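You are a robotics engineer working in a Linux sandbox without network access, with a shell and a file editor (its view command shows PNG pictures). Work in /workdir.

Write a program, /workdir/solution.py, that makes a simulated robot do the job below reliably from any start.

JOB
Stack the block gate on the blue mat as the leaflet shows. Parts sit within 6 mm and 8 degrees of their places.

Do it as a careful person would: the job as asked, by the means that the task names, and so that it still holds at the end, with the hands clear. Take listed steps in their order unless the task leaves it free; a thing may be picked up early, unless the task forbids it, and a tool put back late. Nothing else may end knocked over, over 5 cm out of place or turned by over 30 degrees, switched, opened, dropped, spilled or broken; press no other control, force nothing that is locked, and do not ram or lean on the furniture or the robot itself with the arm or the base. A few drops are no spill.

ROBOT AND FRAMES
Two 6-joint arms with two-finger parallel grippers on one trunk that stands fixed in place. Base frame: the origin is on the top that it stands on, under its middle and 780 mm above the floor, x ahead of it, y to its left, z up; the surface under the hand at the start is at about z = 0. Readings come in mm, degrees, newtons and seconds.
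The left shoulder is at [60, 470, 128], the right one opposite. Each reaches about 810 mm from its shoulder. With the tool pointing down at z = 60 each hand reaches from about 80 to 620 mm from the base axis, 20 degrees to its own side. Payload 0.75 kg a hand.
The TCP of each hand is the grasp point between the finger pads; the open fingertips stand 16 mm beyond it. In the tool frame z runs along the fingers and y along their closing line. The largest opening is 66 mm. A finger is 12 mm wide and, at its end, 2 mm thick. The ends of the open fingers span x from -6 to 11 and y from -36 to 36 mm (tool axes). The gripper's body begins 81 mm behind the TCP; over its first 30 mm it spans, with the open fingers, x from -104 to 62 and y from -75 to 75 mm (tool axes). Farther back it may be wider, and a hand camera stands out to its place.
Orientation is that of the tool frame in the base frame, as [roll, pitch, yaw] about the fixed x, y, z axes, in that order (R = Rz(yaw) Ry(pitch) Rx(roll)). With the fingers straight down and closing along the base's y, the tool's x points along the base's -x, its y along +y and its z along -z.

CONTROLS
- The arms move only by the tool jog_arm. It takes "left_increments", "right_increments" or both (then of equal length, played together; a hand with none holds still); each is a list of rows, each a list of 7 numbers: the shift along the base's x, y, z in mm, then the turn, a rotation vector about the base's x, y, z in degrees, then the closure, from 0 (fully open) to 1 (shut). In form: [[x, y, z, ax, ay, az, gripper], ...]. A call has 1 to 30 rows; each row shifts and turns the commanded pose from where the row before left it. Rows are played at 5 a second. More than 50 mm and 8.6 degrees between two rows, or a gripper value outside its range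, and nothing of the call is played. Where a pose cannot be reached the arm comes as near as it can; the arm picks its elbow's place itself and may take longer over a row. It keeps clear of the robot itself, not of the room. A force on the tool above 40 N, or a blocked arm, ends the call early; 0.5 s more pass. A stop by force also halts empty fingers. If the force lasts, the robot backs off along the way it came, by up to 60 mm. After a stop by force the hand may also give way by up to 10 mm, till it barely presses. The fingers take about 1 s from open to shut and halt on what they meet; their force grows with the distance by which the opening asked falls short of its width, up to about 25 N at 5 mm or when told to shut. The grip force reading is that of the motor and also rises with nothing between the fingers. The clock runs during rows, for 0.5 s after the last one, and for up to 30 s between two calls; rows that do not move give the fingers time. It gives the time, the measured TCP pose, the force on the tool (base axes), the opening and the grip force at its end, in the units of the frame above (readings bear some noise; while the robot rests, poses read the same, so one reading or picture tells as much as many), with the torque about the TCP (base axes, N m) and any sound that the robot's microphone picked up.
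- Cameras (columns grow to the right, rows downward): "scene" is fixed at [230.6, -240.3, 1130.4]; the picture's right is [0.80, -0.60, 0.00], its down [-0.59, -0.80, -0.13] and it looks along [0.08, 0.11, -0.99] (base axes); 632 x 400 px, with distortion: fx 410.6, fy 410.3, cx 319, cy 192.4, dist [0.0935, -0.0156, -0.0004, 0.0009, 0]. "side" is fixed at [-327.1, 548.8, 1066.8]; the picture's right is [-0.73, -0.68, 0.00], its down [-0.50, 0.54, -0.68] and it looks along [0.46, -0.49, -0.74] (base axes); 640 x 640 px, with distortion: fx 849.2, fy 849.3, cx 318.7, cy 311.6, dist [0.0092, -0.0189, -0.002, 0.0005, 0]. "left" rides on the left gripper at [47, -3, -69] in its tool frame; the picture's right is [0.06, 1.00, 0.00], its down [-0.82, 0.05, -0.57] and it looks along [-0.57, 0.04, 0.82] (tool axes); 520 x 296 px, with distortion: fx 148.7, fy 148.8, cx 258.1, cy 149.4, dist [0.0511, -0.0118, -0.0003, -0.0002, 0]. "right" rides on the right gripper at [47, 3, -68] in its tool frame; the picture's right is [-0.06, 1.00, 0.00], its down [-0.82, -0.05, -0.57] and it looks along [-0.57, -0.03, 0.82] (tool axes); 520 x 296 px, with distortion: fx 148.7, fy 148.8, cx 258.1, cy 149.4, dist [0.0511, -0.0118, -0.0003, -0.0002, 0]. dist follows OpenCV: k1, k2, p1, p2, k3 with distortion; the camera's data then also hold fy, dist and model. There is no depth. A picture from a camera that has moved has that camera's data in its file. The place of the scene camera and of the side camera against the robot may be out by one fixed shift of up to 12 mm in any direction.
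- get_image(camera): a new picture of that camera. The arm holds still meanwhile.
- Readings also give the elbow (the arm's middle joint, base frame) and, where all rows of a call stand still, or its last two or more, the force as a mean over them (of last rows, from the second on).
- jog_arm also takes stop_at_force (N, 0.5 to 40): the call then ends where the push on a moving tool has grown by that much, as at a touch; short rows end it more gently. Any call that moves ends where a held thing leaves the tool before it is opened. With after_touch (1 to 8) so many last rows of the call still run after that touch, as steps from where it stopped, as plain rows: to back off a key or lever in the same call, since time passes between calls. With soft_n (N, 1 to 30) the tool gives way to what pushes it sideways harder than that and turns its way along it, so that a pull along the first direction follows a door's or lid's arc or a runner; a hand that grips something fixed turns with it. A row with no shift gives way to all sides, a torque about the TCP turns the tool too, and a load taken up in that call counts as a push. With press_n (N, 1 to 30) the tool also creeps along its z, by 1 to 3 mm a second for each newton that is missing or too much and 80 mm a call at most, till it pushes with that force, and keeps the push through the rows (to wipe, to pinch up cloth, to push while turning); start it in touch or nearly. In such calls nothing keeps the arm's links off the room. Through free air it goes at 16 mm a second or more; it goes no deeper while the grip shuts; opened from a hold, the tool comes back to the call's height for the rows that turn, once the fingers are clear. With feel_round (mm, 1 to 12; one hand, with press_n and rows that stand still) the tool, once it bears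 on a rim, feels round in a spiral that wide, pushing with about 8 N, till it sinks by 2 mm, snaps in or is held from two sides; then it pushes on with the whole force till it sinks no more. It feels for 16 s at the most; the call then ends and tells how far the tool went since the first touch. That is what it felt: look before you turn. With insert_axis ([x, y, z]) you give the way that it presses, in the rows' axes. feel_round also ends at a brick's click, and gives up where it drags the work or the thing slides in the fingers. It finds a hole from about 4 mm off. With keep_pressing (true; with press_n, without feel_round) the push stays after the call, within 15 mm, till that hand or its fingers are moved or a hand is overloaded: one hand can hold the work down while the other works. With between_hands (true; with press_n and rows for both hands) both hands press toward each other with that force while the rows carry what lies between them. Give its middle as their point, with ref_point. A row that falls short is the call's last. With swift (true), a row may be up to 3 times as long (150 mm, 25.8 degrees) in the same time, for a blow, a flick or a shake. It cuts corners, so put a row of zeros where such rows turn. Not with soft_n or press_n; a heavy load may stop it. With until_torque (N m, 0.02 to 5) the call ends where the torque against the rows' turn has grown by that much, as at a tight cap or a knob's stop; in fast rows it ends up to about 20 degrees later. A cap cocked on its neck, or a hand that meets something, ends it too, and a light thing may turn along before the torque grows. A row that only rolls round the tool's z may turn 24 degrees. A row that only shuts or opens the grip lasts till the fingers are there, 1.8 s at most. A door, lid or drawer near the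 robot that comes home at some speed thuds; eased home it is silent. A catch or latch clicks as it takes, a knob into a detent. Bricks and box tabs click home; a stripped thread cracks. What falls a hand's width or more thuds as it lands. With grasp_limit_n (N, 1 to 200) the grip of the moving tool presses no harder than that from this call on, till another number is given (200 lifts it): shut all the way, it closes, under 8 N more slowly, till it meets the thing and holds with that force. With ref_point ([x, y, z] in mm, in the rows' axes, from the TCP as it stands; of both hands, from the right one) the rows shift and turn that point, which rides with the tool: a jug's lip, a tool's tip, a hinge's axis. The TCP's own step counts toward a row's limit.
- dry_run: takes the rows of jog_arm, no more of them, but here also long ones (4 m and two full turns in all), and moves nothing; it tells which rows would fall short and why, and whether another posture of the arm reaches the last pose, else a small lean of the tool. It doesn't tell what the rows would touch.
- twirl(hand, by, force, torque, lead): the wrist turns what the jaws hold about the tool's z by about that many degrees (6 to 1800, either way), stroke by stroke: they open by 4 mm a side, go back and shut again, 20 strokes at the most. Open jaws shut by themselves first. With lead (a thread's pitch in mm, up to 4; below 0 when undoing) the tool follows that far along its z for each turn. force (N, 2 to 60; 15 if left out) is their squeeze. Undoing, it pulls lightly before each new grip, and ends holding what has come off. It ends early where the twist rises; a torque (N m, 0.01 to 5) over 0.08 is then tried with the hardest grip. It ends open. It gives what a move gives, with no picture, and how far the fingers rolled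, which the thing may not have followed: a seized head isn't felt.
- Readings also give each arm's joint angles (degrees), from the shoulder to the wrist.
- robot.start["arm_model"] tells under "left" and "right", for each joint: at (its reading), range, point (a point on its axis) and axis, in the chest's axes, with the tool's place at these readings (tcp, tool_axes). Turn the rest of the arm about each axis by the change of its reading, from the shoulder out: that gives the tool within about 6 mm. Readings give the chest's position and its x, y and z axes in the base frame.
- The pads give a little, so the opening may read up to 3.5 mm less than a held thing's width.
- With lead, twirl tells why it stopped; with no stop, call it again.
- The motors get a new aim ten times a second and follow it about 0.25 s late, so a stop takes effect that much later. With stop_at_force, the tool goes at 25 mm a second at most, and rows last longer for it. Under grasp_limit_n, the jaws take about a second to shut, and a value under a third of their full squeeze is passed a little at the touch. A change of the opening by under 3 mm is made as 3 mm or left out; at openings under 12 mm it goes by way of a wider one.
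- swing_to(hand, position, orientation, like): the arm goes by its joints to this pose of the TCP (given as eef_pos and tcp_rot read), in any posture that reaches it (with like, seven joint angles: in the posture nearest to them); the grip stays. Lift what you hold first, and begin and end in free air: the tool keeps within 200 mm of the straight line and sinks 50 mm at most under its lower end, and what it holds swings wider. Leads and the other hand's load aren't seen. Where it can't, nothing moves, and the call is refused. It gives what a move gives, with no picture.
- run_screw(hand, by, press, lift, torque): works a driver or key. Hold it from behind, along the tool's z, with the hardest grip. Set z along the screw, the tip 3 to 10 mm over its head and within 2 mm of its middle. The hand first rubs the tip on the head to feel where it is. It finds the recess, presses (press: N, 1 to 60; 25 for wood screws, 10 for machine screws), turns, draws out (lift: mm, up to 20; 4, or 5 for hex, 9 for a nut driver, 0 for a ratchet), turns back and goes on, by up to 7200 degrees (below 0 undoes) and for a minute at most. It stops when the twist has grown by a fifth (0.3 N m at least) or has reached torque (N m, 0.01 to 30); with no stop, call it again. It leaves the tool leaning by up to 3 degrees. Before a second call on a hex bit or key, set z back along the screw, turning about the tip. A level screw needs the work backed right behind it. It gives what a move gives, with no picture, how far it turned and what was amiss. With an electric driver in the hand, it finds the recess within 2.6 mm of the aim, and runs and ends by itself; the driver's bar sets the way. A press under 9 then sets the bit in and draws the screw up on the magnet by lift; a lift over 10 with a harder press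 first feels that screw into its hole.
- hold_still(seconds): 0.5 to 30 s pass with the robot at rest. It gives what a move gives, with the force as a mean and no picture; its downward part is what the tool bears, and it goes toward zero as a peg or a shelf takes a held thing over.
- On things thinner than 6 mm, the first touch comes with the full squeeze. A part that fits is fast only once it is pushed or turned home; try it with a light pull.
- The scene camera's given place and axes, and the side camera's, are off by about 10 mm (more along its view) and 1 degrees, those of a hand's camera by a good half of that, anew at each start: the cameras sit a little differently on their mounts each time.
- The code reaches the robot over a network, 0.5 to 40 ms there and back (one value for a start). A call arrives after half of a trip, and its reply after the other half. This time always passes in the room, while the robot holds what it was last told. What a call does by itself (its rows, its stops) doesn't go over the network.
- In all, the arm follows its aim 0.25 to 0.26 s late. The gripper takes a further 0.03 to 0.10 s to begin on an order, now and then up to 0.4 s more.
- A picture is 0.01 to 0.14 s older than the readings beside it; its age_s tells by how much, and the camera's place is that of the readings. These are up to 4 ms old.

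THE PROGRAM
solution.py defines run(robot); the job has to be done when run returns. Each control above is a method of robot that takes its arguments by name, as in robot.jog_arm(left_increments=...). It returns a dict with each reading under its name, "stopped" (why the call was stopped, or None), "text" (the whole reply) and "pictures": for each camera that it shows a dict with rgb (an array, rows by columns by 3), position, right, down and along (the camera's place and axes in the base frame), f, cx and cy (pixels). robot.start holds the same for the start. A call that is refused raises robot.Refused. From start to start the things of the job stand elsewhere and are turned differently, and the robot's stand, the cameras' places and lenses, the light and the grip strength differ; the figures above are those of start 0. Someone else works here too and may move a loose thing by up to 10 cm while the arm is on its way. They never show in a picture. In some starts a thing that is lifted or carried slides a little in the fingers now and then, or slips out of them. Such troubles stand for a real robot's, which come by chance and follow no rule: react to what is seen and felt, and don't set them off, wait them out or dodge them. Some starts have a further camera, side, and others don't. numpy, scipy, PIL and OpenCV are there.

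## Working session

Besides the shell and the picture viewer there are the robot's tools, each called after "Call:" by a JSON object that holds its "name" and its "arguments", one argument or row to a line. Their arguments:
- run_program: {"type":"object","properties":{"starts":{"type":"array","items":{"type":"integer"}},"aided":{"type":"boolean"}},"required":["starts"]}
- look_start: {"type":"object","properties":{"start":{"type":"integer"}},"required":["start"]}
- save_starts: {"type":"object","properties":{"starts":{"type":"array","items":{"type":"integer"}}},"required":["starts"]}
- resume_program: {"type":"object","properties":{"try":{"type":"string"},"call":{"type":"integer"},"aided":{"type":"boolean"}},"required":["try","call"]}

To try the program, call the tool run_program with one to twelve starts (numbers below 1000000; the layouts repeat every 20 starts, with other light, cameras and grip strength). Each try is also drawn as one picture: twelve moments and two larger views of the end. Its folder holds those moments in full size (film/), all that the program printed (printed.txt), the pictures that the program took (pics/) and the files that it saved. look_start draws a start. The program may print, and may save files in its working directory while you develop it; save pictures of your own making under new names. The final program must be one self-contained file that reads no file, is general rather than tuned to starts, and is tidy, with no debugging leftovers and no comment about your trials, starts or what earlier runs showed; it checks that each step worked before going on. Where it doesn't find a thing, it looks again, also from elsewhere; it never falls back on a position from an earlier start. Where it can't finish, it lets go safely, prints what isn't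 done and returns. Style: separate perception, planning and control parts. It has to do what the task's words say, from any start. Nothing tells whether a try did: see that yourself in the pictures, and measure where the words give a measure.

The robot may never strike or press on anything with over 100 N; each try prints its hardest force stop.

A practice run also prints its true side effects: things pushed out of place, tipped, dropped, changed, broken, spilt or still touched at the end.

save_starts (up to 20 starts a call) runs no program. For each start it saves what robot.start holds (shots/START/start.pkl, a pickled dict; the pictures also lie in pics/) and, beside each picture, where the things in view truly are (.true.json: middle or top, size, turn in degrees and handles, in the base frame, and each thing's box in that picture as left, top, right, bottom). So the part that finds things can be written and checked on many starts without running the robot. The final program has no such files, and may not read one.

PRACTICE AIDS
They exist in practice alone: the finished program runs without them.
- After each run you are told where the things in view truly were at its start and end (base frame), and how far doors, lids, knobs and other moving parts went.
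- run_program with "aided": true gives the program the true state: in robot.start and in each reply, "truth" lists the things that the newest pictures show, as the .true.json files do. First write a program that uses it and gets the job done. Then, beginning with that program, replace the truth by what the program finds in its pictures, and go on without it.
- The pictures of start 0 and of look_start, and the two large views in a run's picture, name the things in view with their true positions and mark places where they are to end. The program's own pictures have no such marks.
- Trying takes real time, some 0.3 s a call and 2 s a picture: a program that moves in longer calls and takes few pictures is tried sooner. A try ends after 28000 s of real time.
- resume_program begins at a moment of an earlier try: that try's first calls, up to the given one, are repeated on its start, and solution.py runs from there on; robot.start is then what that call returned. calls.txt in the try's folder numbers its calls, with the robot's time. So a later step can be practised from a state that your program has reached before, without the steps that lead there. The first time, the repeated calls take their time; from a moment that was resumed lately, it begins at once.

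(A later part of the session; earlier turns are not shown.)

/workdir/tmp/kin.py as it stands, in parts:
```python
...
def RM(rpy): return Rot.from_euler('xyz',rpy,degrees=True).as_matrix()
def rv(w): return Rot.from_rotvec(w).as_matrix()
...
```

View /workdir/tmp/a.png

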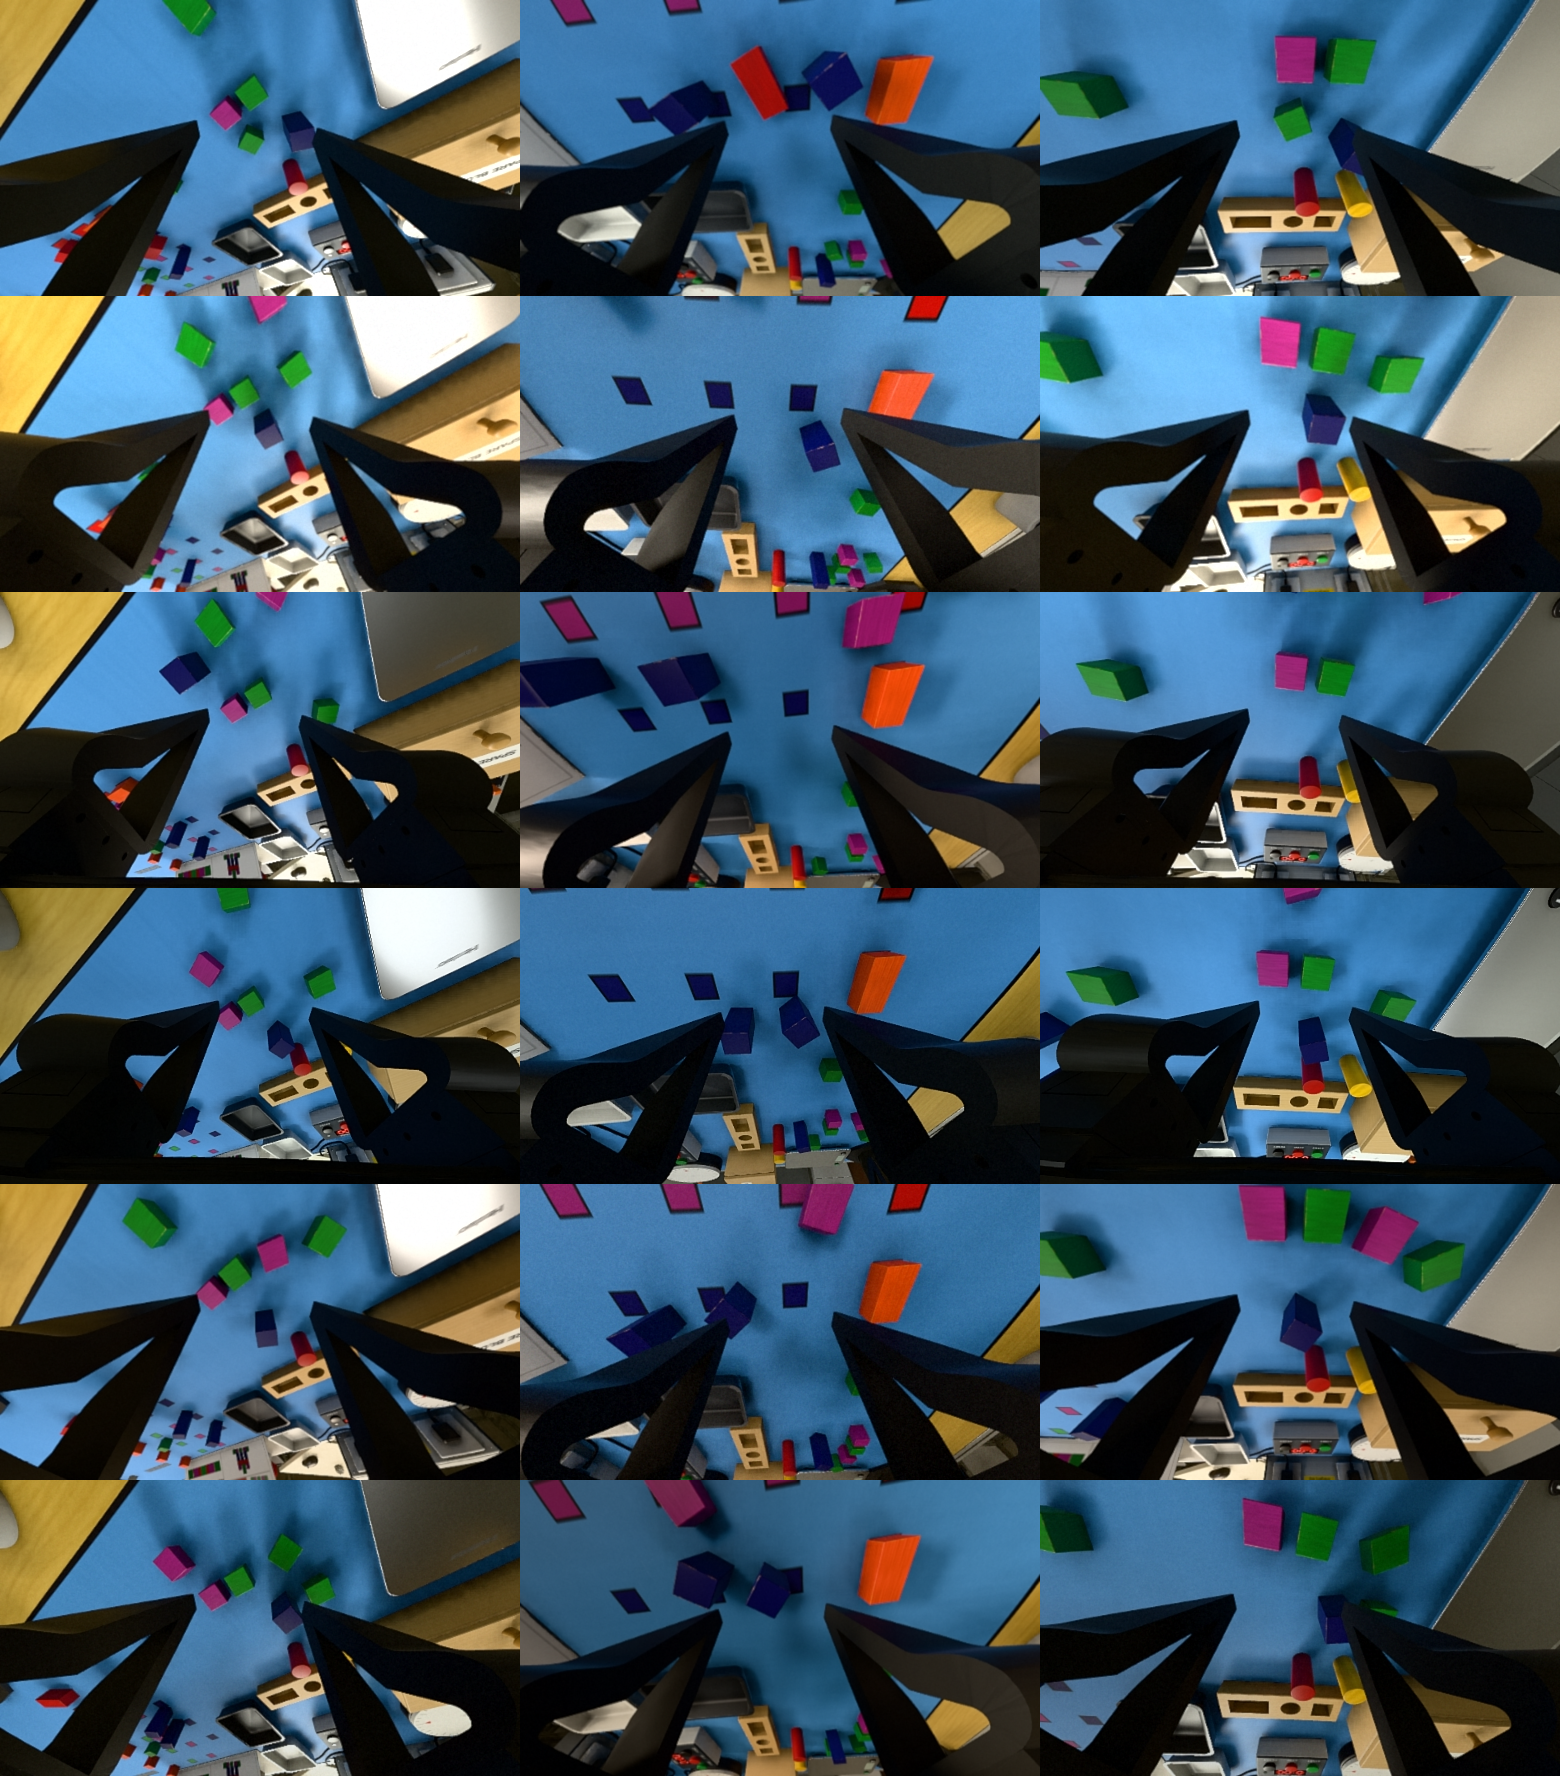

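```bash
cd /workdir; cat > tmp/off.py <<'E'
import sys;sys.path.insert(0,'/workdir/tmp')
from kin import *
import cv2,itertools
from scipy.ndimage import map_coordinates
class Cam:
    def __init__(s,p):
        s.p=np.array(p['position'],float);u,_,v=np.linalg.svd(np.array([p['right'],p['down'],p['along']]).T);s.R=u@v
        s.f=np.array([p['f'],p['fy']]);s.c=np.array([p['cx'],p['cy']]);s.d=p['dist'];s.rgb=p['rgb']
    def proj(s,X,p=None,R=None):
        p=s.p if p is None else p;R=s.R if R is None else R
        Y=(X-p)@R;z=np.maximum(Y[...,2],1);x=Y[...,0]/z;y=Y[...,1]/z;r=np.minimum(x*x+y*y,4.5);k1,k2,p1,p2,_=s.d
        k=1+k1*r+k2*r*r
        return np.stack([x*k+2*p1*x*y+p2*(r+2*x*x),y*k+p1*(r+2*y*y)+2*p2*x*y],-1)*s.f+s.c
def member(rgb):
    a=rgb.astype(np.float32);r,g,b=a[...,0],a[...,1],a[...,2];m=np.maximum(a.max(-1),1)
    S=lambda x,w:np.clip(x/w+.5,0,1)
    return {'green':S((g-b)/(m+10)+.02,.2)*S((g-r)/(m+10)-.25,.2),
     'purple':S((r-g)/(m+10)-.2,.2)*S((b-g)/(m+10)-.2,.15),
     'red':S((r-g)/(m+10)-.6,.15)*S((g-b)/(m+10)+.2,.15),
     'orange':S((r-b)/(m+10)-.5,.15)*S((g-b)/(m+10)-.08,.1)*S((r-g)/(m+10)-.35,.1),
     'blue':S((b-g)/(m+10)-.35,.15)*S(.22-np.abs(g-r)/(m+10),.12)*S(150-m,30)*S(m-25,10)}
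EDG=[(a,s1,s2) for a in range(3) for s1 in(-1,1) for s2 in(-1,1)]
def samples(cam,p,R,c,Rb,h,step=2.5):
    e=(p-c)@Rb;out=[]
    for k,(a,s1,s2) in enumerate(EDG):
        b1,b2=(a+1)%3,(a+2)%3
        f1=(s1*e[b1]-h[b1])/np.linalg.norm(e);f2=(s2*e[b2]-h[b2])/np.linalg.norm(e)
        if f1<=0 and f2<=0:continue
        sil=not(f1>0 and f2>0)
        m=np.zeros(3);m[b1]=s1*h[b1];m[b2]=s2*h[b2];d=np.zeros(3);d[a]=h[a]
        u=cam.proj(c+np.array([m-d,m+d])@Rb.T,p,R);l=np.linalg.norm(u[1]-u[0])
        if l<6 or l>400:continue
        # skip edges of faces seen edge-on
        w=min(abs(f1)*2*h[b2],abs(f2)*2*h[b1])*cam.f[0]/np.linalg.norm(e)
        if w<2.5 and (not sil): continue
        t=np.linspace(-1+4/l,1-4/l,max(2,int((l-4)/step)))
        for tt in t: out.append((*(m+tt*d),a,k,sil,len(t)))
    return np.array(out)
def blocked(X,p,boxes,skip):
    o=np.zeros(len(X),bool)
    for j,(c,Rb,h) in enumerate(boxes):
        if j==skip:continue
        a=(p-c)@Rb;d=(X-p)@Rb+1e-9;t1=(-h-2-a)/d;t2=(h+2-a)/d
        tn=np.minimum(t1,t2).max(1);tf=np.maximum(t1,t2).min(1);o|=(tn<tf)&(tn<1)&(tf>0)
    return o
def Rz(a):return rv([0,0,a])
def colour(n): 
    for c in('green','purple','red','orange','blue'):
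        if c in n:return c
def measure(cam,img,M,p,R,things,boxes,rng):
    out=[]
    H,W=img.shape[:2]
    for j,(c,Rb,h) in enumerate(boxes):
        col=things[j]
        if col is None or ((c-p)@R)[2]<30 or np.linalg.norm(c-p)>450:continue
        u=cam.proj(c,p,R)
        if not(-20<u[0]<W+20 and -20<u[1]<H+20):continue
        S=samples(cam,p,R,c,Rb,h)
        if not len(S):continue
        X=c+S[:,:3]@Rb.T;U=cam.proj(X,p,R);T=cam.proj(X+Rb.T[S[:,3].astype(int)]*.1,p,R)-U;T/=np.linalg.norm(T,axis=1)[:,None]
        N=np.c_[T[:,1],-T[:,0]];N*=np.sign(((U-u)*N).sum(1))[:,None]
        ok=~blocked(X,p,boxes,j)&(U>4).all(1)&(U[:,0]<W-5)&(U[:,1]<H-5)
        if rng>2.1: ok&=S[:,5]>0
        if ok.sum()<5:continue
        S,X,U,T,N=S[ok],X[ok],U[ok],T[ok],N[ok]
        s=np.arange(-rng-2,rng+2.01,.5);P=(U[:,None]+N[:,None]*s[None,:,None]).astype(np.float32)
        smp=lambda im:sum(cv2.remap(im,P+(T*k)[:,None].astype(np.float32),None,cv2.INTER_CUBIC) for k in(-1,0,1))/3
        C=smp(img);m=smp(M[col]).clip(0,1);mat=smp(M['dark'])
        G=np.linalg.norm(C[:,5:-3]-C[:,3:-5],axis=2);mi=m[:,:-8];mo=m[:,8:]
        sc=G*mi*np.where(S[:,5:6]>0,(1.15-mo)*(1-mat[:,8:]),mo)
        pk=np.zeros_like(G,bool);pk[:,1:-1]=(G[:,1:-1]>=G[:,:-2])&(G[:,1:-1]>G[:,2:])
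        sc=sc*pk;i=sc.argmax(1).clip(1,G.shape[1]-2);r=np.arange(len(i))
        a,b,cc=G[r,i-1],G[r,i],G[r,i+1];off=s[4:-4][i]+.25*(a-cc)/np.minimum(a-2*b+cc,-1e-6)
        g=sc[r,i]>6
        out.append((j,S[g],U[g]+N[g]*off[g,None],N[g],len(S)))
    return out
def fit(pic,truth,lin=False):
    cam=Cam(pic);M=member(cv2.GaussianBlur(cam.rgb,(0,0),.7));img=cam.rgb.astype(np.float32)
    M['dark']=(cv2.GaussianBlur(cam.rgb,(0,0),.7).max(-1)<35).astype(np.float32)
    if lin: img=(img/255)**2.2*400
    boxes=[(np.array(t['centre']),Rz(np.radians(t['yaw'])),np.array(t['size'])/2) for t in truth]
    things=[None if 'peg' in t['name'] else colour(t['name']) for t in truth]
    # coarse
    best=(-1,);H,W=img.shape[:2];Mb={k:cv2.GaussianBlur(v,(0,0),4) for k,v in M.items()}
    J=[j for j in range(len(boxes)) if things[j]];C=np.array([boxes[j][0] for j in J])
    for ax,ay,az in itertools.product(np.arange(-8,8.1,1),np.arange(-6,6.1,1),(-3,0,3)):
        R=cam.R@rv(np.radians([ax,ay,az]));U=cam.proj(C,cam.p,R).round().astype(int)
        sc=sum(Mb[things[j]][u[1],u[0]] for j,u in zip(J,U) if 0<=u[0]<W and 0<=u[1]<H)-.002*(ax*ax+ay*ay+az*az)
        if sc>best[0]:best=(sc,R)
    p,R=cam.p.copy(),best[1]
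    for rng in(10,8,6,4,3,2,1.5,1.5):
        ms=measure(cam,img,M,p,R,things,boxes,rng)
        if not ms:return None
        X=np.vstack([boxes[j][0]+S[:,:3]@boxes[j][1].T for j,S,U,N,n in ms]);U=np.vstack([m[2] for m in ms]);N=np.vstack([m[3] for m in ms])
        for it in range(4):
            f=lambda d:((cam.proj(X,p+d[:3],rv(d[3:])@R)-U)*N).sum(1)
            r=f(np.zeros(6));Jm=np.array([(f(e)-r)/e.sum() for e in np.diag([.01]*3+[1e-4]*3)]).T
            w=1/(1+(r/(rng*.35))**2);P0=np.diag([1/15**2]*3+[1/.08**2]*3)*2
            e0=np.r_[p-cam.p,Rot.from_matrix(R@cam.R.T).as_rotvec()]
            d=-np.linalg.solve(Jm.T@(Jm*w[:,None])+P0,Jm.T@(w*r)+P0@e0);p=p+d[:3];R=rv(d[3:])@R
    return dict(cam=cam,p=p,R=R,ms=ms,res=r,boxes=boxes,things=things)
def draw(F,sc=2):
    im=cv2.resize(F['cam'].rgb[:,:,::-1],None,fx=sc,fy=sc,interpolation=cv2.INTER_CUBIC)
    for j,S,U,N,n in F['ms']:
        for u in F['cam'].proj(F['boxes'][j][0]+S[:,:3]@F['boxes'][j][1].T,F['p'],F['R']): cv2.circle(im,tuple(((u+.5)*sc).astype(int).tolist()),1,(0,255,255),-1)
    return im
def alltruth(L):
    T={}
    for n,k,r in L:
        for t in r.get('truth',[]):
            if 'size' in t and ('block' in t['name'] or 'peg' in t['name']) and t['size'][0]==30:T[tuple(t['centre'])]=t
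    return list(T.values())
if __name__=='__main__':
    out={}
    for s in(1,3,6,11,12,15):
        L=pickle.load(open(f'runs/004_start{s}/log.pkl','rb'));T=alltruth(L);last=None;out[s]=[]
        for n,k,r in L:
            if 'left_eef_pos' in r:last=r
            if n=='get_image' and k['camera']!='scene':
                side=k['camera'];F=fit(r['pictures'][side],T);c=F['cam'];F['side']=side;F['read']={k:v for k,v in last.items() if k not in('pictures','truth')};out[s].append(F)
                Rt=RM(last[side+'_tcp_rot']);pt=np.array(last[side+'_eef_pos'])
                if s in(1,6):print(s,side[0],pt.round(),'mount',((c.p-pt)@Rt).round(1),'dp',(F['p']-c.p).round(1),'dr',Rot.from_matrix(F['R']@c.R.T).as_rotvec(degrees=True).round(1),len(F['res']),len(F['ms']),np.median(abs(F['res'])).round(2))
    pickle.dump(out,open('tmp/fits.pkl','wb'))
    cv2.imwrite('tmp/a.png',np.vstack([np.hstack([draw(out[6][i],1.5),draw(out[6][i+1],1.5)]) for i in(2,6,10,16)]))
E
time python3 -c "
import sys;sys.path.insert(0,'tmp');import runpy,off
src=open('tmp/off.py').read().split(\"if __name__=='__main__':\")[1]
exec('if 1:'+src,off.__dict__)" | sort -s -k1,2
```

```text
1 l [281. 259. 234.] mount [ 47.1  -3.  -68.5] dp [ 8.7 -1.6 -5. ] dr [3.2 0.6 2.6] 115 5 0.27
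1 l [262. 252. 159.] mount [ 47.   -3.  -68.5] dp [ 0.3 -1.8 -9.1] dr [ 3.  -1.5  2.6] 169 6 0.32
1 l [250. 241. 110.] mount [ 46.7  -2.9 -68.5] dp [ 2.7 -0.5 -7.6] dr [ 2.6 -0.4  2.1] 339 7 0.27
1 l [199. 205. 107.] mount [ 46.9  -2.8 -68.7] dp [ 0.8 -0.6 -7.4] dr [ 3.  -1.3  1.6] 344 7 0.39
1 l [317. 283. 126.] mount [ 47.   -2.5 -68.4] dp [ 2.8 -1.9 -5.4] dr [2.9 0.  2. ] 246 6 0.23
1 l [297. 206. 106.] mount [ 47.   -2.9 -68.5] dp [ 4.8  1.8 -9.7] dr [ 2.5 -0.7  1.7] 283 5 0.38
1 l [200. 299. 106.] mount [ 46.7  -2.9 -68.8] dp [  4.4   3.  -10.9] dr [ 2.8 -0.9  1.6] 303 6 0.26
1 l [311.  41. 194.] mount [ 47.   -2.9 -68.8] dp [ 5.3 -4.8 -5.3] dr [ 3.5 -0.4  2.3] 119 5 0.3
1 l [310.   1.  95.] mount [ 47.3  -2.8 -68.7] dp [ 3.2 -1.8 -9.2] dr [ 2.7 -0.7  2.2] 264 8 0.34
1 l [309.  52.  83.] mount [ 47.   -2.7 -68.6] dp [ 5.  -2.1 -5.9] dr [ 3.5 -0.7  1.9] 209 7 0.26
1 l [283. 220. 194.] mount [ 47.2  -2.8 -68.8] dp [-0.5 -3.8 -5.1] dr [ 3.4 -1.2  2.4] 201 7 0.24
1 l [253. 249. 235.] mount [ 47.   -2.9 -68.9] dp [-0.9 -3.2 -5.5] dr [ 3.2 -1.2  2.6] 169 7 0.23
1 l [251. 249. 235.] mount [ 46.9  -2.7 -68.6] dp [ 2.4 -1.6 -7.8] dr [ 2.9 -0.9  2.6] 132 7 0.34
1 l [250. 251. 120.] mount [ 47.   -2.8 -68.3] dp [ 3.4 -0.9 -9.6] dr [ 2.6 -1.   2.2] 212 6 0.37
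1 r [ 398. -300.  234.] mount [ 46.8   4.  -68.8] dp [-3.   1.   0.8] dr [-0.1 -2.6 -1.5] 198 10 0.36
1 r [ 475. -333.  153.] mount [ 47.2   4.  -68.8] dp [-0.2  3.3  0.8] dr [-0.9 -1.9 -1.4] 330 8 0.41
1 r [ 518. -222.  114.] mount [ 46.2   3.4 -68.8] dp [3.8 6.6 1.5] dr [-1.2 -0.1 -1.2] 211 4 0.3
1 r [ 420. -162.  113.] mount [ 46.2   2.8 -68.6] dp [-5.2  5.3  2.1] dr [ 0.1 -2.4 -1.5] 283 5 0.38
1 r [ 398. -332.  100.] mount [ 46.1   3.4 -68.8] dp [-2.2  3.9  1.7] dr [-0.3 -2.2 -1.2] 425 11 0.39
1 r [ 282. -330.  105.] mount [ 45.9   2.9 -68.9] dp [-2.7  3.9  4.2] dr [-0.1 -1.9 -1.1] 405 9 0.41
1 r [ 300. -380.  106.] mount [ 46.7   4.  -69.1] dp [0.  2.9 2.6] dr [-0.9 -1.9 -1. ] 235 11 0.38
1 r [ 446. -332.  194.] mount [ 47.4   4.  -69.2] dp [-2.1  2.1 -0.5] dr [-1.  -2.3 -1.3] 214 7 0.31
1 r [ 554. -334.  100.] mount [ 46.9   3.9 -69.1] dp [-0.6  3.9  0. ] dr [-1.2 -1.9 -1.4] 183 4 0.27
1 r [ 403. -199.  183.] mount [ 46.    3.4 -69. ] dp [-5.2  4.5  0.5] dr [ 0.2 -2.7 -1.5] 322 9 0.27
1 r [304. -39. 194.] mount [ 45.7   2.6 -68.8] dp [-6.9  6.4  5.1] dr [ 0.2 -2.3 -1.5] 109 6 0.29
1 r [307.  -2.  99.] mount [ 45.5   2.6 -68.7] dp [-6.4  4.9  4.1] dr [ 0.2 -2.2 -1.2] 187 7 0.25
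1 r [306. -51.  83.] mount [ 46.3   3.3 -68.8] dp [-4.3  7.6 -0.8] dr [ 0.4 -2.  -1.3] 234 10 0.26
1 r [308.  39. 134.] mount [ 45.9   2.7 -69.1] dp [-6.1  7.3  4.6] dr [ 0.3 -1.9 -1.6] 168 7 0.32
6 l [281. 261. 236.] mount [ 45.9  -2.7 -66.7] dp [-5.7 -1.3 16.6] dr [-1.  -0.3  3.4] 153 7 0.29
6 l [260. 251. 160.] mount [ 45.7  -2.7 -66.7] dp [-6.8  3.2 15.7] dr [-1.2 -0.4  3.4] 200 7 0.24
6 l [250. 242. 109.] mount [ 45.7  -2.9 -66.2] dp [-3.2  3.2 15.9] dr [-0.5 -0.5  3.6] 320 7 0.39
6 l [199. 205. 105.] mount [ 45.6  -2.6 -66.6] dp [ 4.7  2.3 16.1] dr [-0.6  0.7  3.4] 207 6 0.31
6 l [318. 282. 124.] mount [ 45.7  -2.8 -66.8] dp [-3.   4.  15.5] dr [-0.7 -0.1  3.4] 276 6 0.29
6 l [298. 205. 105.] mount [ 45.6  -3.1 -66.5] dp [-3.8 -3.  17.8] dr [-0.6  0.8  3.3] 180 4 0.26
6 l [204. 299. 107.] mount [ 45.9  -2.6 -66.7] dp [-4.6 -6.7 17.2] dr [-0.8 -0.2  3.6] 244 6 0.38
6 l [311.  42. 192.] mount [ 45.6  -2.8 -66.8] dp [-1.8  2.5 14.7] dr [-0.4 -0.1  3.2] 90 5 0.16
6 l [311.   4.  94.] mount [ 45.5  -3.1 -66.1] dp [-3.3  2.7 16. ] dr [-0.2 -0.5  3.3] 170 7 0.27
6 l [309.  51.  84.] mount [ 46.   -3.  -66.8] dp [-6.5  1.5 17.9] dr [-0.3 -0.1  3.5] 115 6 0.22
6 l [282. 216. 192.] mount [ 46.   -2.9 -66.6] dp [ 1.6  3.5 16.1] dr [-0.6  0.3  3.2] 175 6 0.39
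6 l [252. 249. 233.] mount [ 45.9  -2.8 -66.5] dp [-2.6  2.7 16.8] dr [-0.4 -0.4  3.5] 164 7 0.23
6 l [250. 251. 233.] mount [ 45.5  -2.6 -66.5] dp [-6.7  1.5 16.2] dr [-0.8 -0.4  3.4] 138 7 0.28
6 l [251. 250. 118.] mount [ 45.7  -2.9 -66.5] dp [-6.5  3.1 15.4] dr [-1.3 -0.3  3.4] 272 7 0.31
6 r [ 402. -298.  230.] mount [ 46.3   2.8 -68.2] dp [-9.1  4.5 -2.8] dr [-1.3  0.  -2.5] 217 10 0.2
6 r [ 476. -333.  155.] mount [ 46.2   2.5 -68.4] dp [-9.3  3.  -2.2] dr [-0.9  0.  -2.4] 250 8 0.28
6 r [ 518. -221.  112.] mount [ 46.7   1.9 -68.7] dp [-7.1 -3.5 -1.3] dr [-0.8  0.4 -2.3] 233 4 0.43
6 r [ 420. -161.  113.] mount [ 47.7   2.1 -68.8] dp [-0.8 -6.8 -2.7] dr [-1.  -0.1 -2.5] 365 5 0.32
6 r [ 399. -328.  100.] mount [ 47.3   1.9 -68.5] dp [-6.6 -5.6 -2.1] dr [-0.7 -0.3 -2.5] 531 11 0.36
6 r [ 279. -330.  106.] mount [ 47.4   2.3 -68.5] dp [-2.1 -7.7 -1.8] dr [-0.6 -0.2 -2.5] 343 9 0.34
6 r [ 299. -380.  106.] mount [ 46.5   2.2 -68.6] dp [-9.3  0.5 -1.6] dr [-1.  -0.  -2.5] 376 12 0.32
6 r [ 447. -331.  195.] mount [ 46.1   3.5 -68.8] dp [-6.7  6.1 -2.6] dr [-0.8  0.4 -2.4] 288 8 0.28
6 r [ 557. -335.  100.] mount [ 46.1   2.3 -68.6] dp [-8.8  1.4 -2.3] dr [-1.   0.3 -2.4] 264 5 0.39
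6 r [ 401. -198.  185.] mount [ 47.1   2.2 -68.5] dp [-7.5 -3.8 -2.4] dr [-0.9 -0.4 -2.4] 371 10 0.29
6 r [305. -40. 191.] mount [ 47.    1.8 -68.9] dp [-2.4 -7.7 -3. ] dr [-0.6 -0.5 -2.6] 104 6 0.25
6 r [310.  -2.  98.] mount [ 47.1   2.  -68.6] dp [-3.3 -8.4 -0.7] dr [-1.1 -1.1 -2.5] 175 6 0.34
6 r [307. -52.  83.] mount [ 46.9   2.1 -68.8] dp [-7.1 -5.2 -4.5] dr [-0.8 -0.7 -2.3] 175 9 0.21
6 r [310.  38. 131.] mount [ 47.2   2.4 -69. ] dp [-1.7 -7.5 -0.6] dr [-1.2 -1.  -2.6] 167 7 0.37
real	0m19.478s
user	0m19.331s
sys	0m0.438s
```

View /workdir/tmp/a.png

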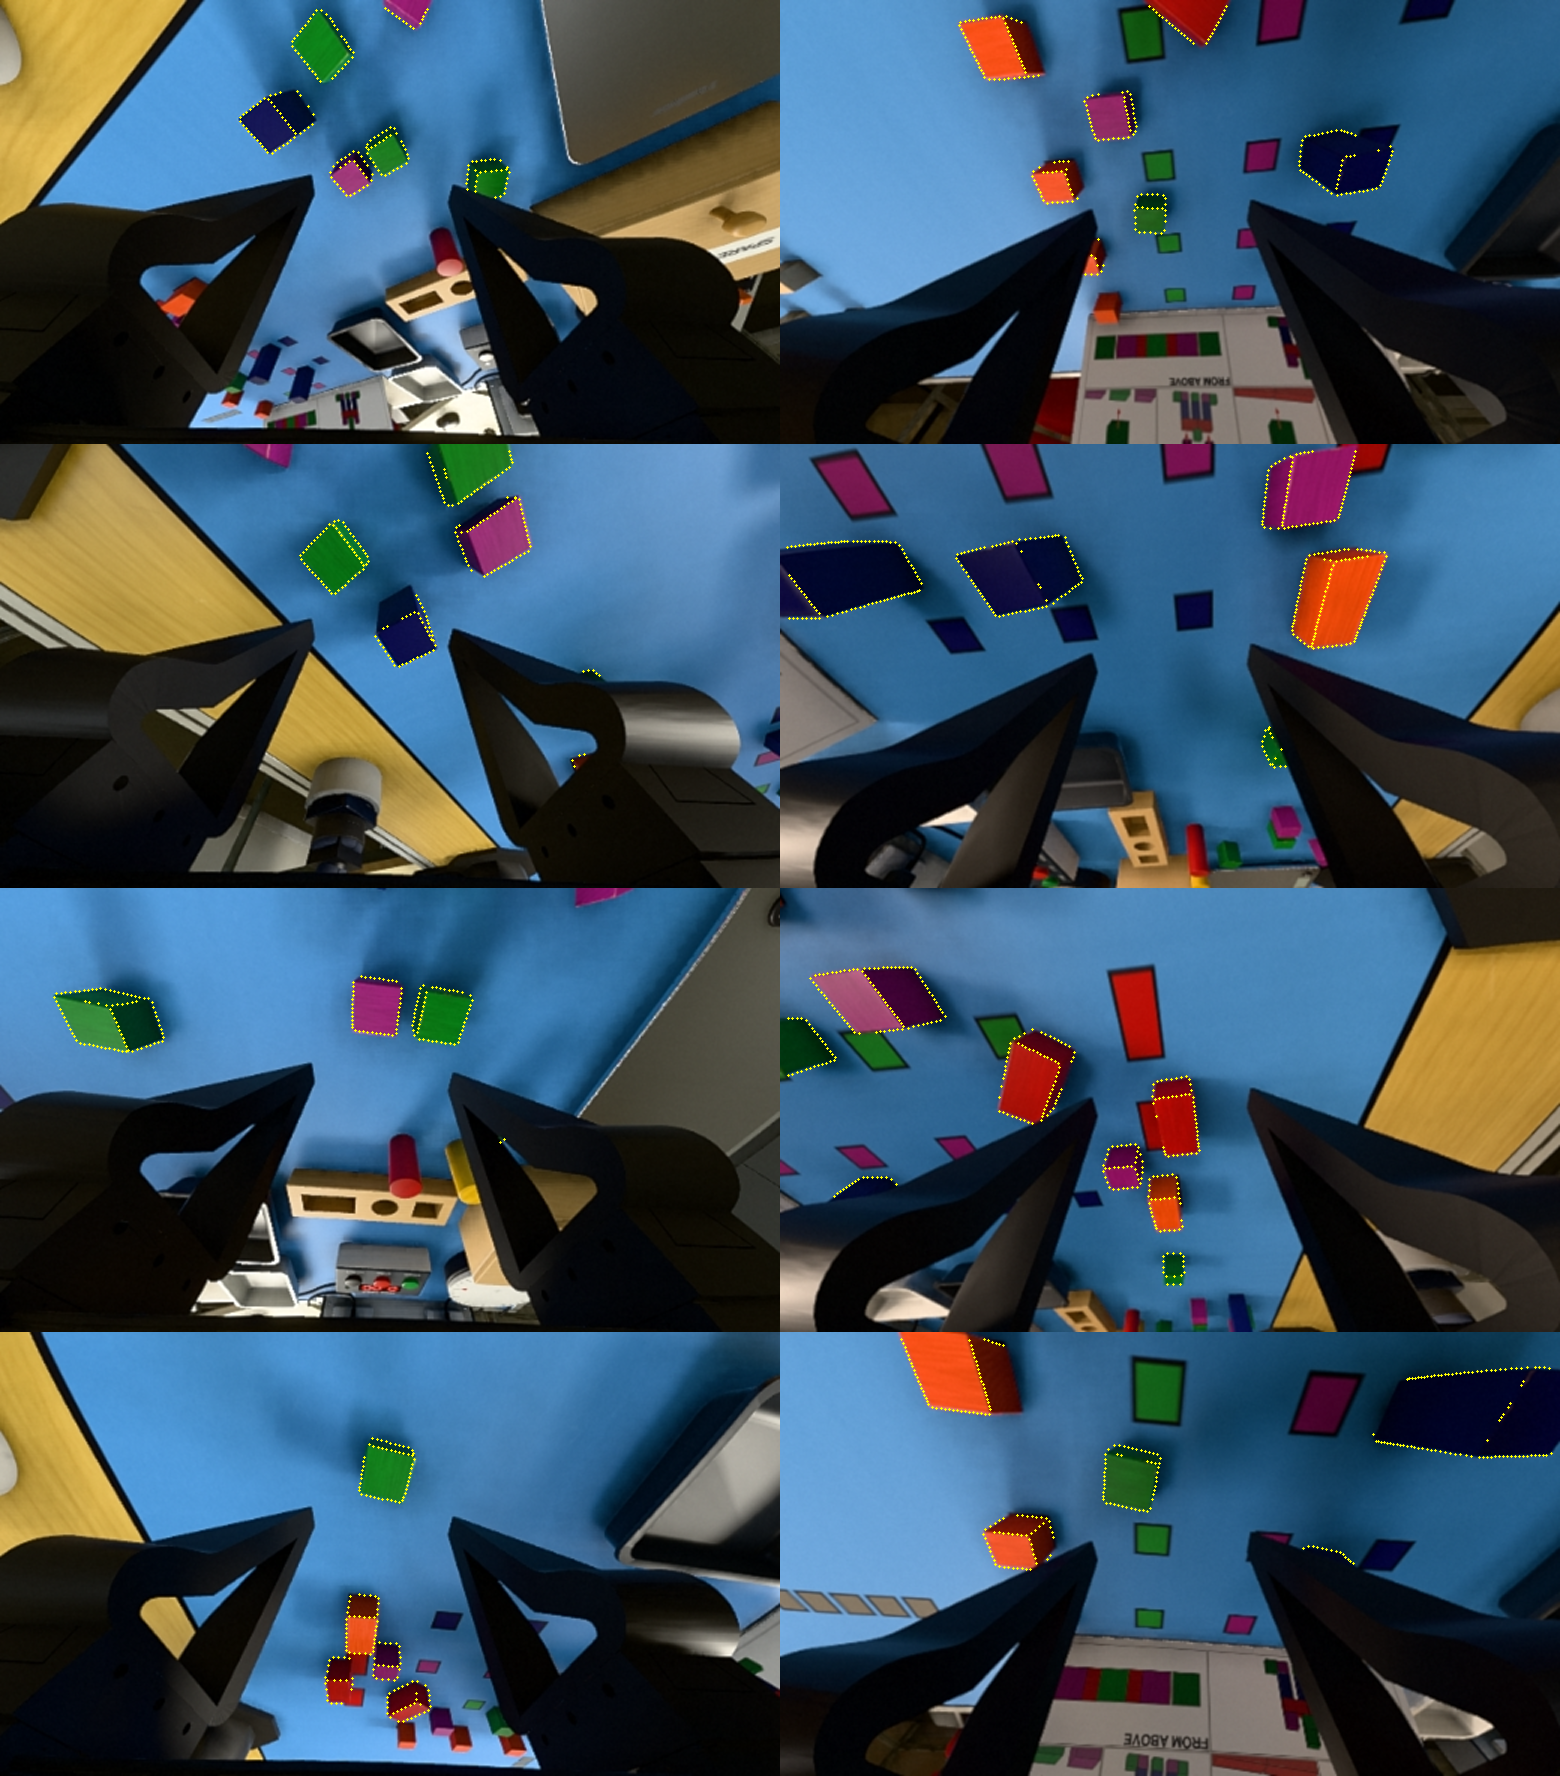

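```bash
cd /workdir; cat > tmp/a2.py <<'E'
import sys;sys.path.insert(0,'/workdir/tmp')
from off import *
from scipy.optimize import least_squares
O=pickle.load(open('tmp/fits.pkl','rb'))
def G(F,K,model):
    side=F['side'];r=F['read'];c=F['cam'];q=np.radians(np.array(r[side+'_joint angles'])[IDX])
    pt=np.array(r[side+'_eef_pos']);Rt=RM(r[side+'_tcp_rot']);p,R,J=K.fk(q)
    def tw(v,w): return np.r_[v+np.cross(w,c.p-pt),w]
    cols=[];sg=[]
    for i in range(3):cols.append(np.r_[Rt[:,i],0,0,0]);sg.append(8)
    for i in range(3):cols.append(np.r_[0,0,0,Rt[:,i]]);sg.append(.015)
    if 'j' in model:
        for i in range(6):cols.append(tw(J[:3,i],J[3:,i]));sg.append(.04)
    if 's' in model:
        for i in (1,2,4):cols.append(tw(J[:3,i],J[3:,i])*J[2,i]/400);sg.append(.03)
    if 'b' in model:
        for i in range(3):cols.append(tw(np.zeros(3),np.eye(3)[i]));sg.append(.05)
    if 't' in model:
        for i in range(3):cols.append(np.r_[np.eye(3)[i],0,0,0]);sg.append(5)
    if 'l' in model:
        for i in range(3):
            for k in range(3):cols.append(np.r_[np.eye(3)[i]*(pt[k]-[350,0,100][k]),0,0,0]);sg.append(.01)
    if 'r' in model:
        for i in range(3):
            for k in range(3):cols.append(tw(np.zeros(3),np.eye(3)[i]*(pt[k]-[350,0,100][k])));sg.append(5e-5)
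    return np.array(cols).T,np.array(sg)
for s in O:
    st=pickle.load(open(f'shots/{s}/start.pkl','rb'))
    for side in('left','right'):
        K=Kin(st,side);Fs=[F for F in O[s] if F['side']==side];line=f'{s} {side[0]}'
        for F in Fs:
            cam=F['cam'];ms=F['ms'];b=F['boxes'];p,R=F['p'],F['R']
            X=np.vstack([b[j][0]+S[:,:3]@b[j][1].T for j,S,U,N,n in ms]);U=np.vstack([m[2] for m in ms]);N=np.vstack([m[3] for m in ms])
            f=lambda d:((cam.proj(X,p+d[:3],rv(d[3:])@R)-U)*N).sum(1)
            r=f(np.zeros(6));Jm=np.array([(f(e)-r)/e.sum() for e in np.diag([.01]*3+[1e-4]*3)]).T
            F['W']=np.linalg.cholesky(Jm.T@Jm/len(r)).T;F['e']=np.r_[p-cam.p,Rot.from_matrix(R@cam.R.T).as_rotvec()]
        for model in('j','js','jst','bt','btl','btlr','jsbt'):
            A=[];y=[]
            for F in Fs:
                g,sg=G(F,K,model);A.append(F['W']@g);y.append(F['W']@F['e'])
            A=np.vstack(A);y=np.concatenate(y);th=np.linalg.solve(A.T@A/.2**2+np.diag(1/sg**2),A.T@y/.2**2)
            rms=np.sqrt(((A@th-y)**2).sum()/len(Fs));line+=f' {model}:{rms:.2f}'
            if model=='j':t1=th.copy();t1[3:]*=57.3
            if model=='bt':t2=th.copy();t2[3:9]*=57.3
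        print(line,'\n     j',t1.round(1),'\n     bt',t2.round(1))
E
python3 tmp/a2.py
```

```text
1 l j:0.72 js:0.65 jst:0.41 bt:0.97 btl:0.49 btlr:0.34 jsbt:0.38 
     j [-3.6  0.8  6.8  0.1  0.4 -0.3  0.   0.7 -0.4 -2.   1.1  2.3] 
     bt [-2.   1.1  4.8  0.1  0.2 -0.7  2.7 -0.   1.4  4.9  4.1 -3.5]
1 r j:1.15 js:1.07 jst:0.46 bt:1.45 btl:0.60 btlr:0.43 jsbt:0.44 
     j [ 0.4  2.8 -3.6  0.8 -0.8  1.   0.5  0.3  0.  -0.7 -1.   0.8] 
     bt [ -2.8   0.4 -27.8   0.9  -0.6  -0.6   0.4  -1.5  -2.   -2.5   0.1 -27. ]
3 l j:0.85 js:0.75 jst:0.24 bt:1.12 btl:0.53 btlr:0.27 jsbt:0.22 
     j [-1.3 -0.4 -6.4  0.5 -0.3 -0.1  0.4  0.7 -0.3 -3.1  1.5  0.3] 
     bt [ 0.8 -0.6 -2.5  0.2 -0.6  0.   3.5 -0.3 -0.8  5.6  6.9  2.3]
3 r j:2.11 js:2.09 jst:2.04 bt:2.71 btl:2.05 btlr:1.83 jsbt:2.00 
     j [-5.5 -3.2  3.4  0.5 -0.5 -0.3  0.8 -1.1  0.9 -2.8 -0.8 -3.6] 
     bt [ -1.6  -5.7 -11.8   0.2  -1.8   2.3  -2.4  -1.5   7.3  -1.2   0.9 -12.6]
6 l j:0.38 js:0.36 jst:0.25 bt:0.43 btl:0.26 btlr:0.22 jsbt:0.24 
     j [  6.5   2.1 -18.2   0.2  -0.   -0.5   0.2   0.3   0.1   0.3  -0.8   3. ] 
     bt [  5.2   2.3 -11.2   0.3   0.2  -0.2  -0.6  -0.8   3.1  -2.   -2.9   4.8]
6 r j:0.42 js:0.40 jst:0.36 bt:0.50 btl:0.27 btlr:0.24 jsbt:0.32 
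     j [ 8.2  0.9  0.3  0.5  0.1  0.4  0.   0.4 -0.1 -0.2  0.2  2.1] 
     bt [ 9.3 -0.7  4.8  0.1  0.   0.3 -0.9 -0.1 -2.2 -0.3  1.2  1.6]
11 l j:0.21 js:0.20 jst:0.14 bt:0.33 btl:0.17 btlr:0.13 jsbt:0.13 
     j [  1.4  -5.2 -16.9   0.    0.   -0.2  -0.4   0.1   0.1   0.6   0.    1.9] 
     bt [  1.6  -5.1 -10.4   0.    0.   -0.3  -0.3   0.8   2.4   0.6   0.2   5.1]
11 r j:2.54 js:2.51 jst:2.46 bt:2.72 btl:2.41 btlr:2.14 jsbt:2.40 
     j [ 4.5  2.9 -3.4 -0.1 -1.1 -1.  -0.7 -0.2  0.4  2.7 -0.6 -2.7] 
     bt [ 0.1  6.3 -1.5  0.3 -0.2 -2.   3.5  1.1  0.6 -0.5 -2.6  1.2]
12 l j:0.38 js:0.36 jst:0.28 bt:0.66 btl:0.38 btlr:0.27 jsbt:0.25 
     j [-5.8  1.3 -0.6 -0.1 -0.2 -0.1  0.4  0.2  0.8 -1.1 -2.   0.3] 
     bt [-5.6  2.3 -1.7  0.  -0.4  0.   0.2 -2.2 -0.4  0.5 -1.6 -6.1]
12 r j:0.37 js:0.31 jst:0.31 bt:0.79 btl:0.45 btlr:0.32 jsbt:0.27 
     j [ 5.  -0.7  3.6 -0.  -0.4 -0.   0.4  0.3 -0.7 -1.4  1.2 -0.2] 
     bt [ 7.1 -0.2 -3.8  0.3 -0.6  0.3 -1.8  0.2  1.2  1.   0.1 -6.4]
15 l j:0.94 js:0.91 jst:0.35 bt:1.49 btl:0.65 btlr:0.40 jsbt:0.33 
     j [-2.5  7.1 -0.2  0.8  0.1 -0.1 -1.6  0.2 -0.4  2.   2.1 -0.1] 
     bt [-2.6  5.   5.9  0.5  0.6 -1.2 -0.3  4.1  1.   2.7  5.4  5. ]
15 r j:1.35 js:1.34 jst:1.17 bt:1.44 btl:1.11 btlr:0.91 jsbt:1.16 
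     j [ 2.6  6.7 -3.9  0.6 -0.1  0.6  0.1  0.4  0.3  0.2 -0.8  3.1] 
     bt [-0.3  5.7 -8.9  0.3  0.2  0.5  0.5 -1.  -3.2 -2.5  0.4 -9.4]
```

```bash
cd /workdir; cat > tmp/a3.py <<'E'
import sys;sys.path.insert(0,'/workdir/tmp')
from off import *
L=pickle.load(open(f'runs/003_start0/log.pkl','rb'));T=alltruth(L);K=Kin(L[0][2],'right')
for n,k,r in L:
    if 'left_eef_pos' in r:last=r
    if n=='get_image':
        F=fit(r['pictures']['right'],T);c=F['cam'];pt=np.array(last['right_eef_pos']);Rt=RM(last['right_tcp_rot'])
        q=np.radians(np.array(last['right_joint angles'])[IDX]);p,R,J=K.fk(q)
        dR=F['R']@c.R.T
        print(pt,'mount',((c.p-pt)@Rt).round(1),Rot.from_matrix(Rt.T@c.R).as_rotvec(degrees=True).round(1),'fk',(p-pt).round(1),'dp',(F['p']-c.p).round(1),'dtcp',(F['p']+dR@(pt-c.p)-pt).round(1),'dr',Rot.from_matrix(dR).as_rotvec(degrees=True).round(1),np.median(abs(F['res'])).round(2))
E
python3 tmp/a3.py
```

```text
[ 468.3 -401.6  218.8] mount [ 46.8   1.8 -68.8] [-26.9 -28.6  90.2] fk [-0.2 -0.  -0. ] dp [ 0.7 -1.  -9.1] dtcp [ 3.9 -3.4 -6.8] dr [-1.4 -2.7 -0.8] 0.28
[ 469.4 -359.   123.7] mount [ 46.8   1.8 -68.6] [-26.8 -28.6  90.2] fk [ 0.1 -0.3  0. ] dp [  4.8 -12.7  -2. ] dtcp [ 7.2 -9.4 -0.4] dr [ 3.1 -2.  -0.3] 0.32
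[ 468.6 -359.3   73.8] mount [ 46.9   2.  -68.7] [-26.8 -28.7  90.2] fk [ 0.4 -0.1  0.1] dp [ 6.7 -0.9 -7.5] dtcp [ 8.1 -2.3 -6.4] dr [-1.  -1.3 -0.2] 0.31
[321.1 -41.8 197.1] mount [ 48.1   2.5 -68.7] [-26.8 -28.5  90.2] fk [ 0.1 -0.2 -0.3] dp [ 1.  11.8 -5.9] dtcp [ 3.2 12.9 -4.9] dr [ 1.  -1.1 -1.1] 0.31
[320.4  -1.  117.8] mount [ 48.1   2.8 -68.7] [-26.8 -28.4  90.2] fk [-0.3  0.3 -0. ] dp [-0.8 11.5 -3.1] dtcp [ 1.6 12.6 -2.2] dr [ 1.  -1.5 -0.7] 0.32
[321.6   0.9  82.2] mount [ 47.7   2.4 -68.8] [-26.8 -28.4  90.2] fk [0.7 0.3 0. ] dp [-0.8 12.4 -3.3] dtcp [ 1.4 13.7 -2.3] dr [ 1.1 -1.6 -0.5] 0.27
[322.    0.2  77.9] mount [ 47.8   2.5 -68.6] [-26.8 -28.5  90.2] fk [-0.1  0.3  0.1] dp [-0.8 12.1 -5.2] dtcp [ 1.3 13.4 -4.2] dr [ 1.1 -1.5 -0.4] 0.3
[324.8   0.   77.4] mount [ 48.1   3.2 -68.8] [-26.8 -28.5  90.2] fk [0.1 0.1 0.2] dp [-0.5 12.2 -5.5] dtcp [ 1.7 13.4 -4.4] dr [ 1.1 -1.5 -0.4] 0.28
[327.9   0.4  77.2] mount [ 48.    2.7 -69. ] [-26.8 -28.5  90.2] fk [ 0.4 -0.1 -0. ] dp [-0.6 12.1 -5.6] dtcp [ 1.5 13.3 -4.6] dr [ 1.1 -1.5 -0.4] 0.28
[328.    0.4  77. ] mount [ 48.1   2.8 -69. ] [-26.8 -28.5  90.2] fk [0.4 0.2 0.2] dp [-0.3 12.2 -5.5] dtcp [ 1.8 13.5 -4.5] dr [ 1.1 -1.5 -0.4] 0.25
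[325.9   0.8  75.2] mount [ 48.1   3.  -68.8] [-26.7 -28.5  90.2] fk [ 0.4 -0.1 -0.1] dp [-0.4 12.  -5.4] dtcp [ 1.8 13.3 -4.3] dr [ 1.1 -1.5 -0.5] 0.29
[323.5   0.6  73. ] mount [ 48.1   3.  -68.8] [-26.8 -28.5  90.2] fk [-0.5 -0.  -0.5] dp [-0.7 12.  -5.3] dtcp [ 1.5 13.3 -4.3] dr [ 1.1 -1.5 -0.5] 0.31
[322.    1.1  73.1] mount [ 48.    2.7 -68.8] [-26.8 -28.5  90.2] fk [ 0.2 -0.1 -0.6] dp [-0.6 12.  -5.4] dtcp [ 1.6 13.3 -4.3] dr [ 1.1 -1.5 -0.4] 0.3
[322.    4.6  76.4] mount [ 48.1   2.8 -68.8] [-26.8 -28.5  90.2] fk [0.2 0.3 0.4] dp [-0.4 12.1 -5.6] dtcp [ 1.7 13.4 -4.6] dr [ 1.1 -1.5 -0.5] 0.3
[322.6   7.3  77.5] mount [ 48.2   2.8 -68.9] [-26.8 -28.4  90.2] fk [-0.1  0.1  0.4] dp [-0.8 12.4 -5.5] dtcp [ 1.5 13.7 -4.5] dr [ 1.1 -1.6 -0.5] 0.27
[322.3   6.8  75.9] mount [ 48.1   2.8 -69.1] [-26.8 -28.5  90.2] fk [-0.1  0.2  0.4] dp [-0.8 12.2 -5.8] dtcp [ 1.5 13.5 -4.7] dr [ 1.1 -1.5 -0.5] 0.33
[320.6   3.4  69.4] mount [ 47.9   2.7 -68.7] [-26.8 -28.6  90.2] fk [-0.1  0.4  0.2] dp [-1.  11.9 -5.7] dtcp [ 1.2 13.3 -4.7] dr [ 1.1 -1.5 -0.4] 0.31
[319.5   0.2  64.4] mount [ 47.9   2.8 -68.8] [-26.8 -28.5  90.3] fk [0.2 0.3 0.3] dp [-1.  11.7 -5.6] dtcp [ 1.3 13.  -4.6] dr [ 1.1 -1.6 -0.4] 0.3
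[319.4   0.   64.8] mount [ 47.9   2.7 -68.8] [-26.8 -28.5  90.2] fk [ 0.2  0.2 -0.1] dp [-0.8 11.6 -5.8] dtcp [ 1.4 13.  -4.8] dr [ 1.2 -1.6 -0.4] 0.3
[318.9  -0.9  67.1] mount [ 47.9   2.6 -68.8] [-26.8 -28.5  90.2] fk [ 0.1  0.1 -0.4] dp [-0.7 11.7 -5.9] dtcp [ 1.4 13.1 -4.8] dr [ 1.1 -1.5 -0.4] 0.29
[319.3  -0.4  70.2] mount [ 47.8   2.7 -69. ] [-26.8 -28.4  90.2] fk [0.1 0.4 0.6] dp [-0.9 11.6 -5.7] dtcp [ 1.3 12.9 -4.7] dr [ 1.1 -1.6 -0.4] 0.32
[319.4  -0.4  71. ] mount [ 48.1   2.9 -68.8] [-26.8 -28.5  90.2] fk [-0.1  0.1 -0.2] dp [-1.  11.9 -5.6] dtcp [ 1.4 13.2 -4.6] dr [ 1.1 -1.6 -0.4] 0.32
[320.2   0.9  70.8] mount [ 48.    2.7 -69. ] [-26.8 -28.4  90.2] fk [-0.1  0.3  0.4] dp [-1.  12.1 -5.4] dtcp [ 1.3 13.3 -4.4] dr [ 1.1 -1.6 -0.4] 0.25
[320.1   0.8  69.6] mount [ 47.9   2.5 -68.8] [-26.8 -28.5  90.2] fk [ 0.1  0.6 -0. ] dp [-1.2 11.9 -5. ] dtcp [ 1.1 13.1 -4.1] dr [ 1.  -1.6 -0.5] 0.3
[320.4   0.5  68.3] mount [ 48.    2.7 -69.2] [-26.8 -28.5  90.2] fk [0.1 0.2 0.7] dp [-1.  11.8 -5.4] dtcp [ 1.3 13.1 -4.4] dr [ 1.1 -1.5 -0.5] 0.3
[320.8   0.3  68.6] mount [ 48.1   2.7 -69.1] [-26.8 -28.5  90.2] fk [-0.   0.2  0.4] dp [-0.7 11.9 -5.6] dtcp [ 1.4 13.2 -4.6] dr [ 1.1 -1.4 -0.5] 0.32
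[320.4   0.3  68.5] mount [ 48.1   2.7 -69.2] [-26.8 -28.5  90.2] fk [-0.1 -0.  -0. ] dp [-0.9 12.  -4.5] dtcp [ 1.3 13.1 -3.6] dr [ 0.9 -1.5 -0.4] 0.2
[320.5   0.7  68.3] mount [ 47.9   2.7 -69. ] [-26.9 -28.5  90.2] fk [-0.  -0.1  0.6] dp [-0.8 11.7 -5.6] dtcp [ 1.4 13.  -4.6] dr [ 1.1 -1.5 -0.4] 0.26
```

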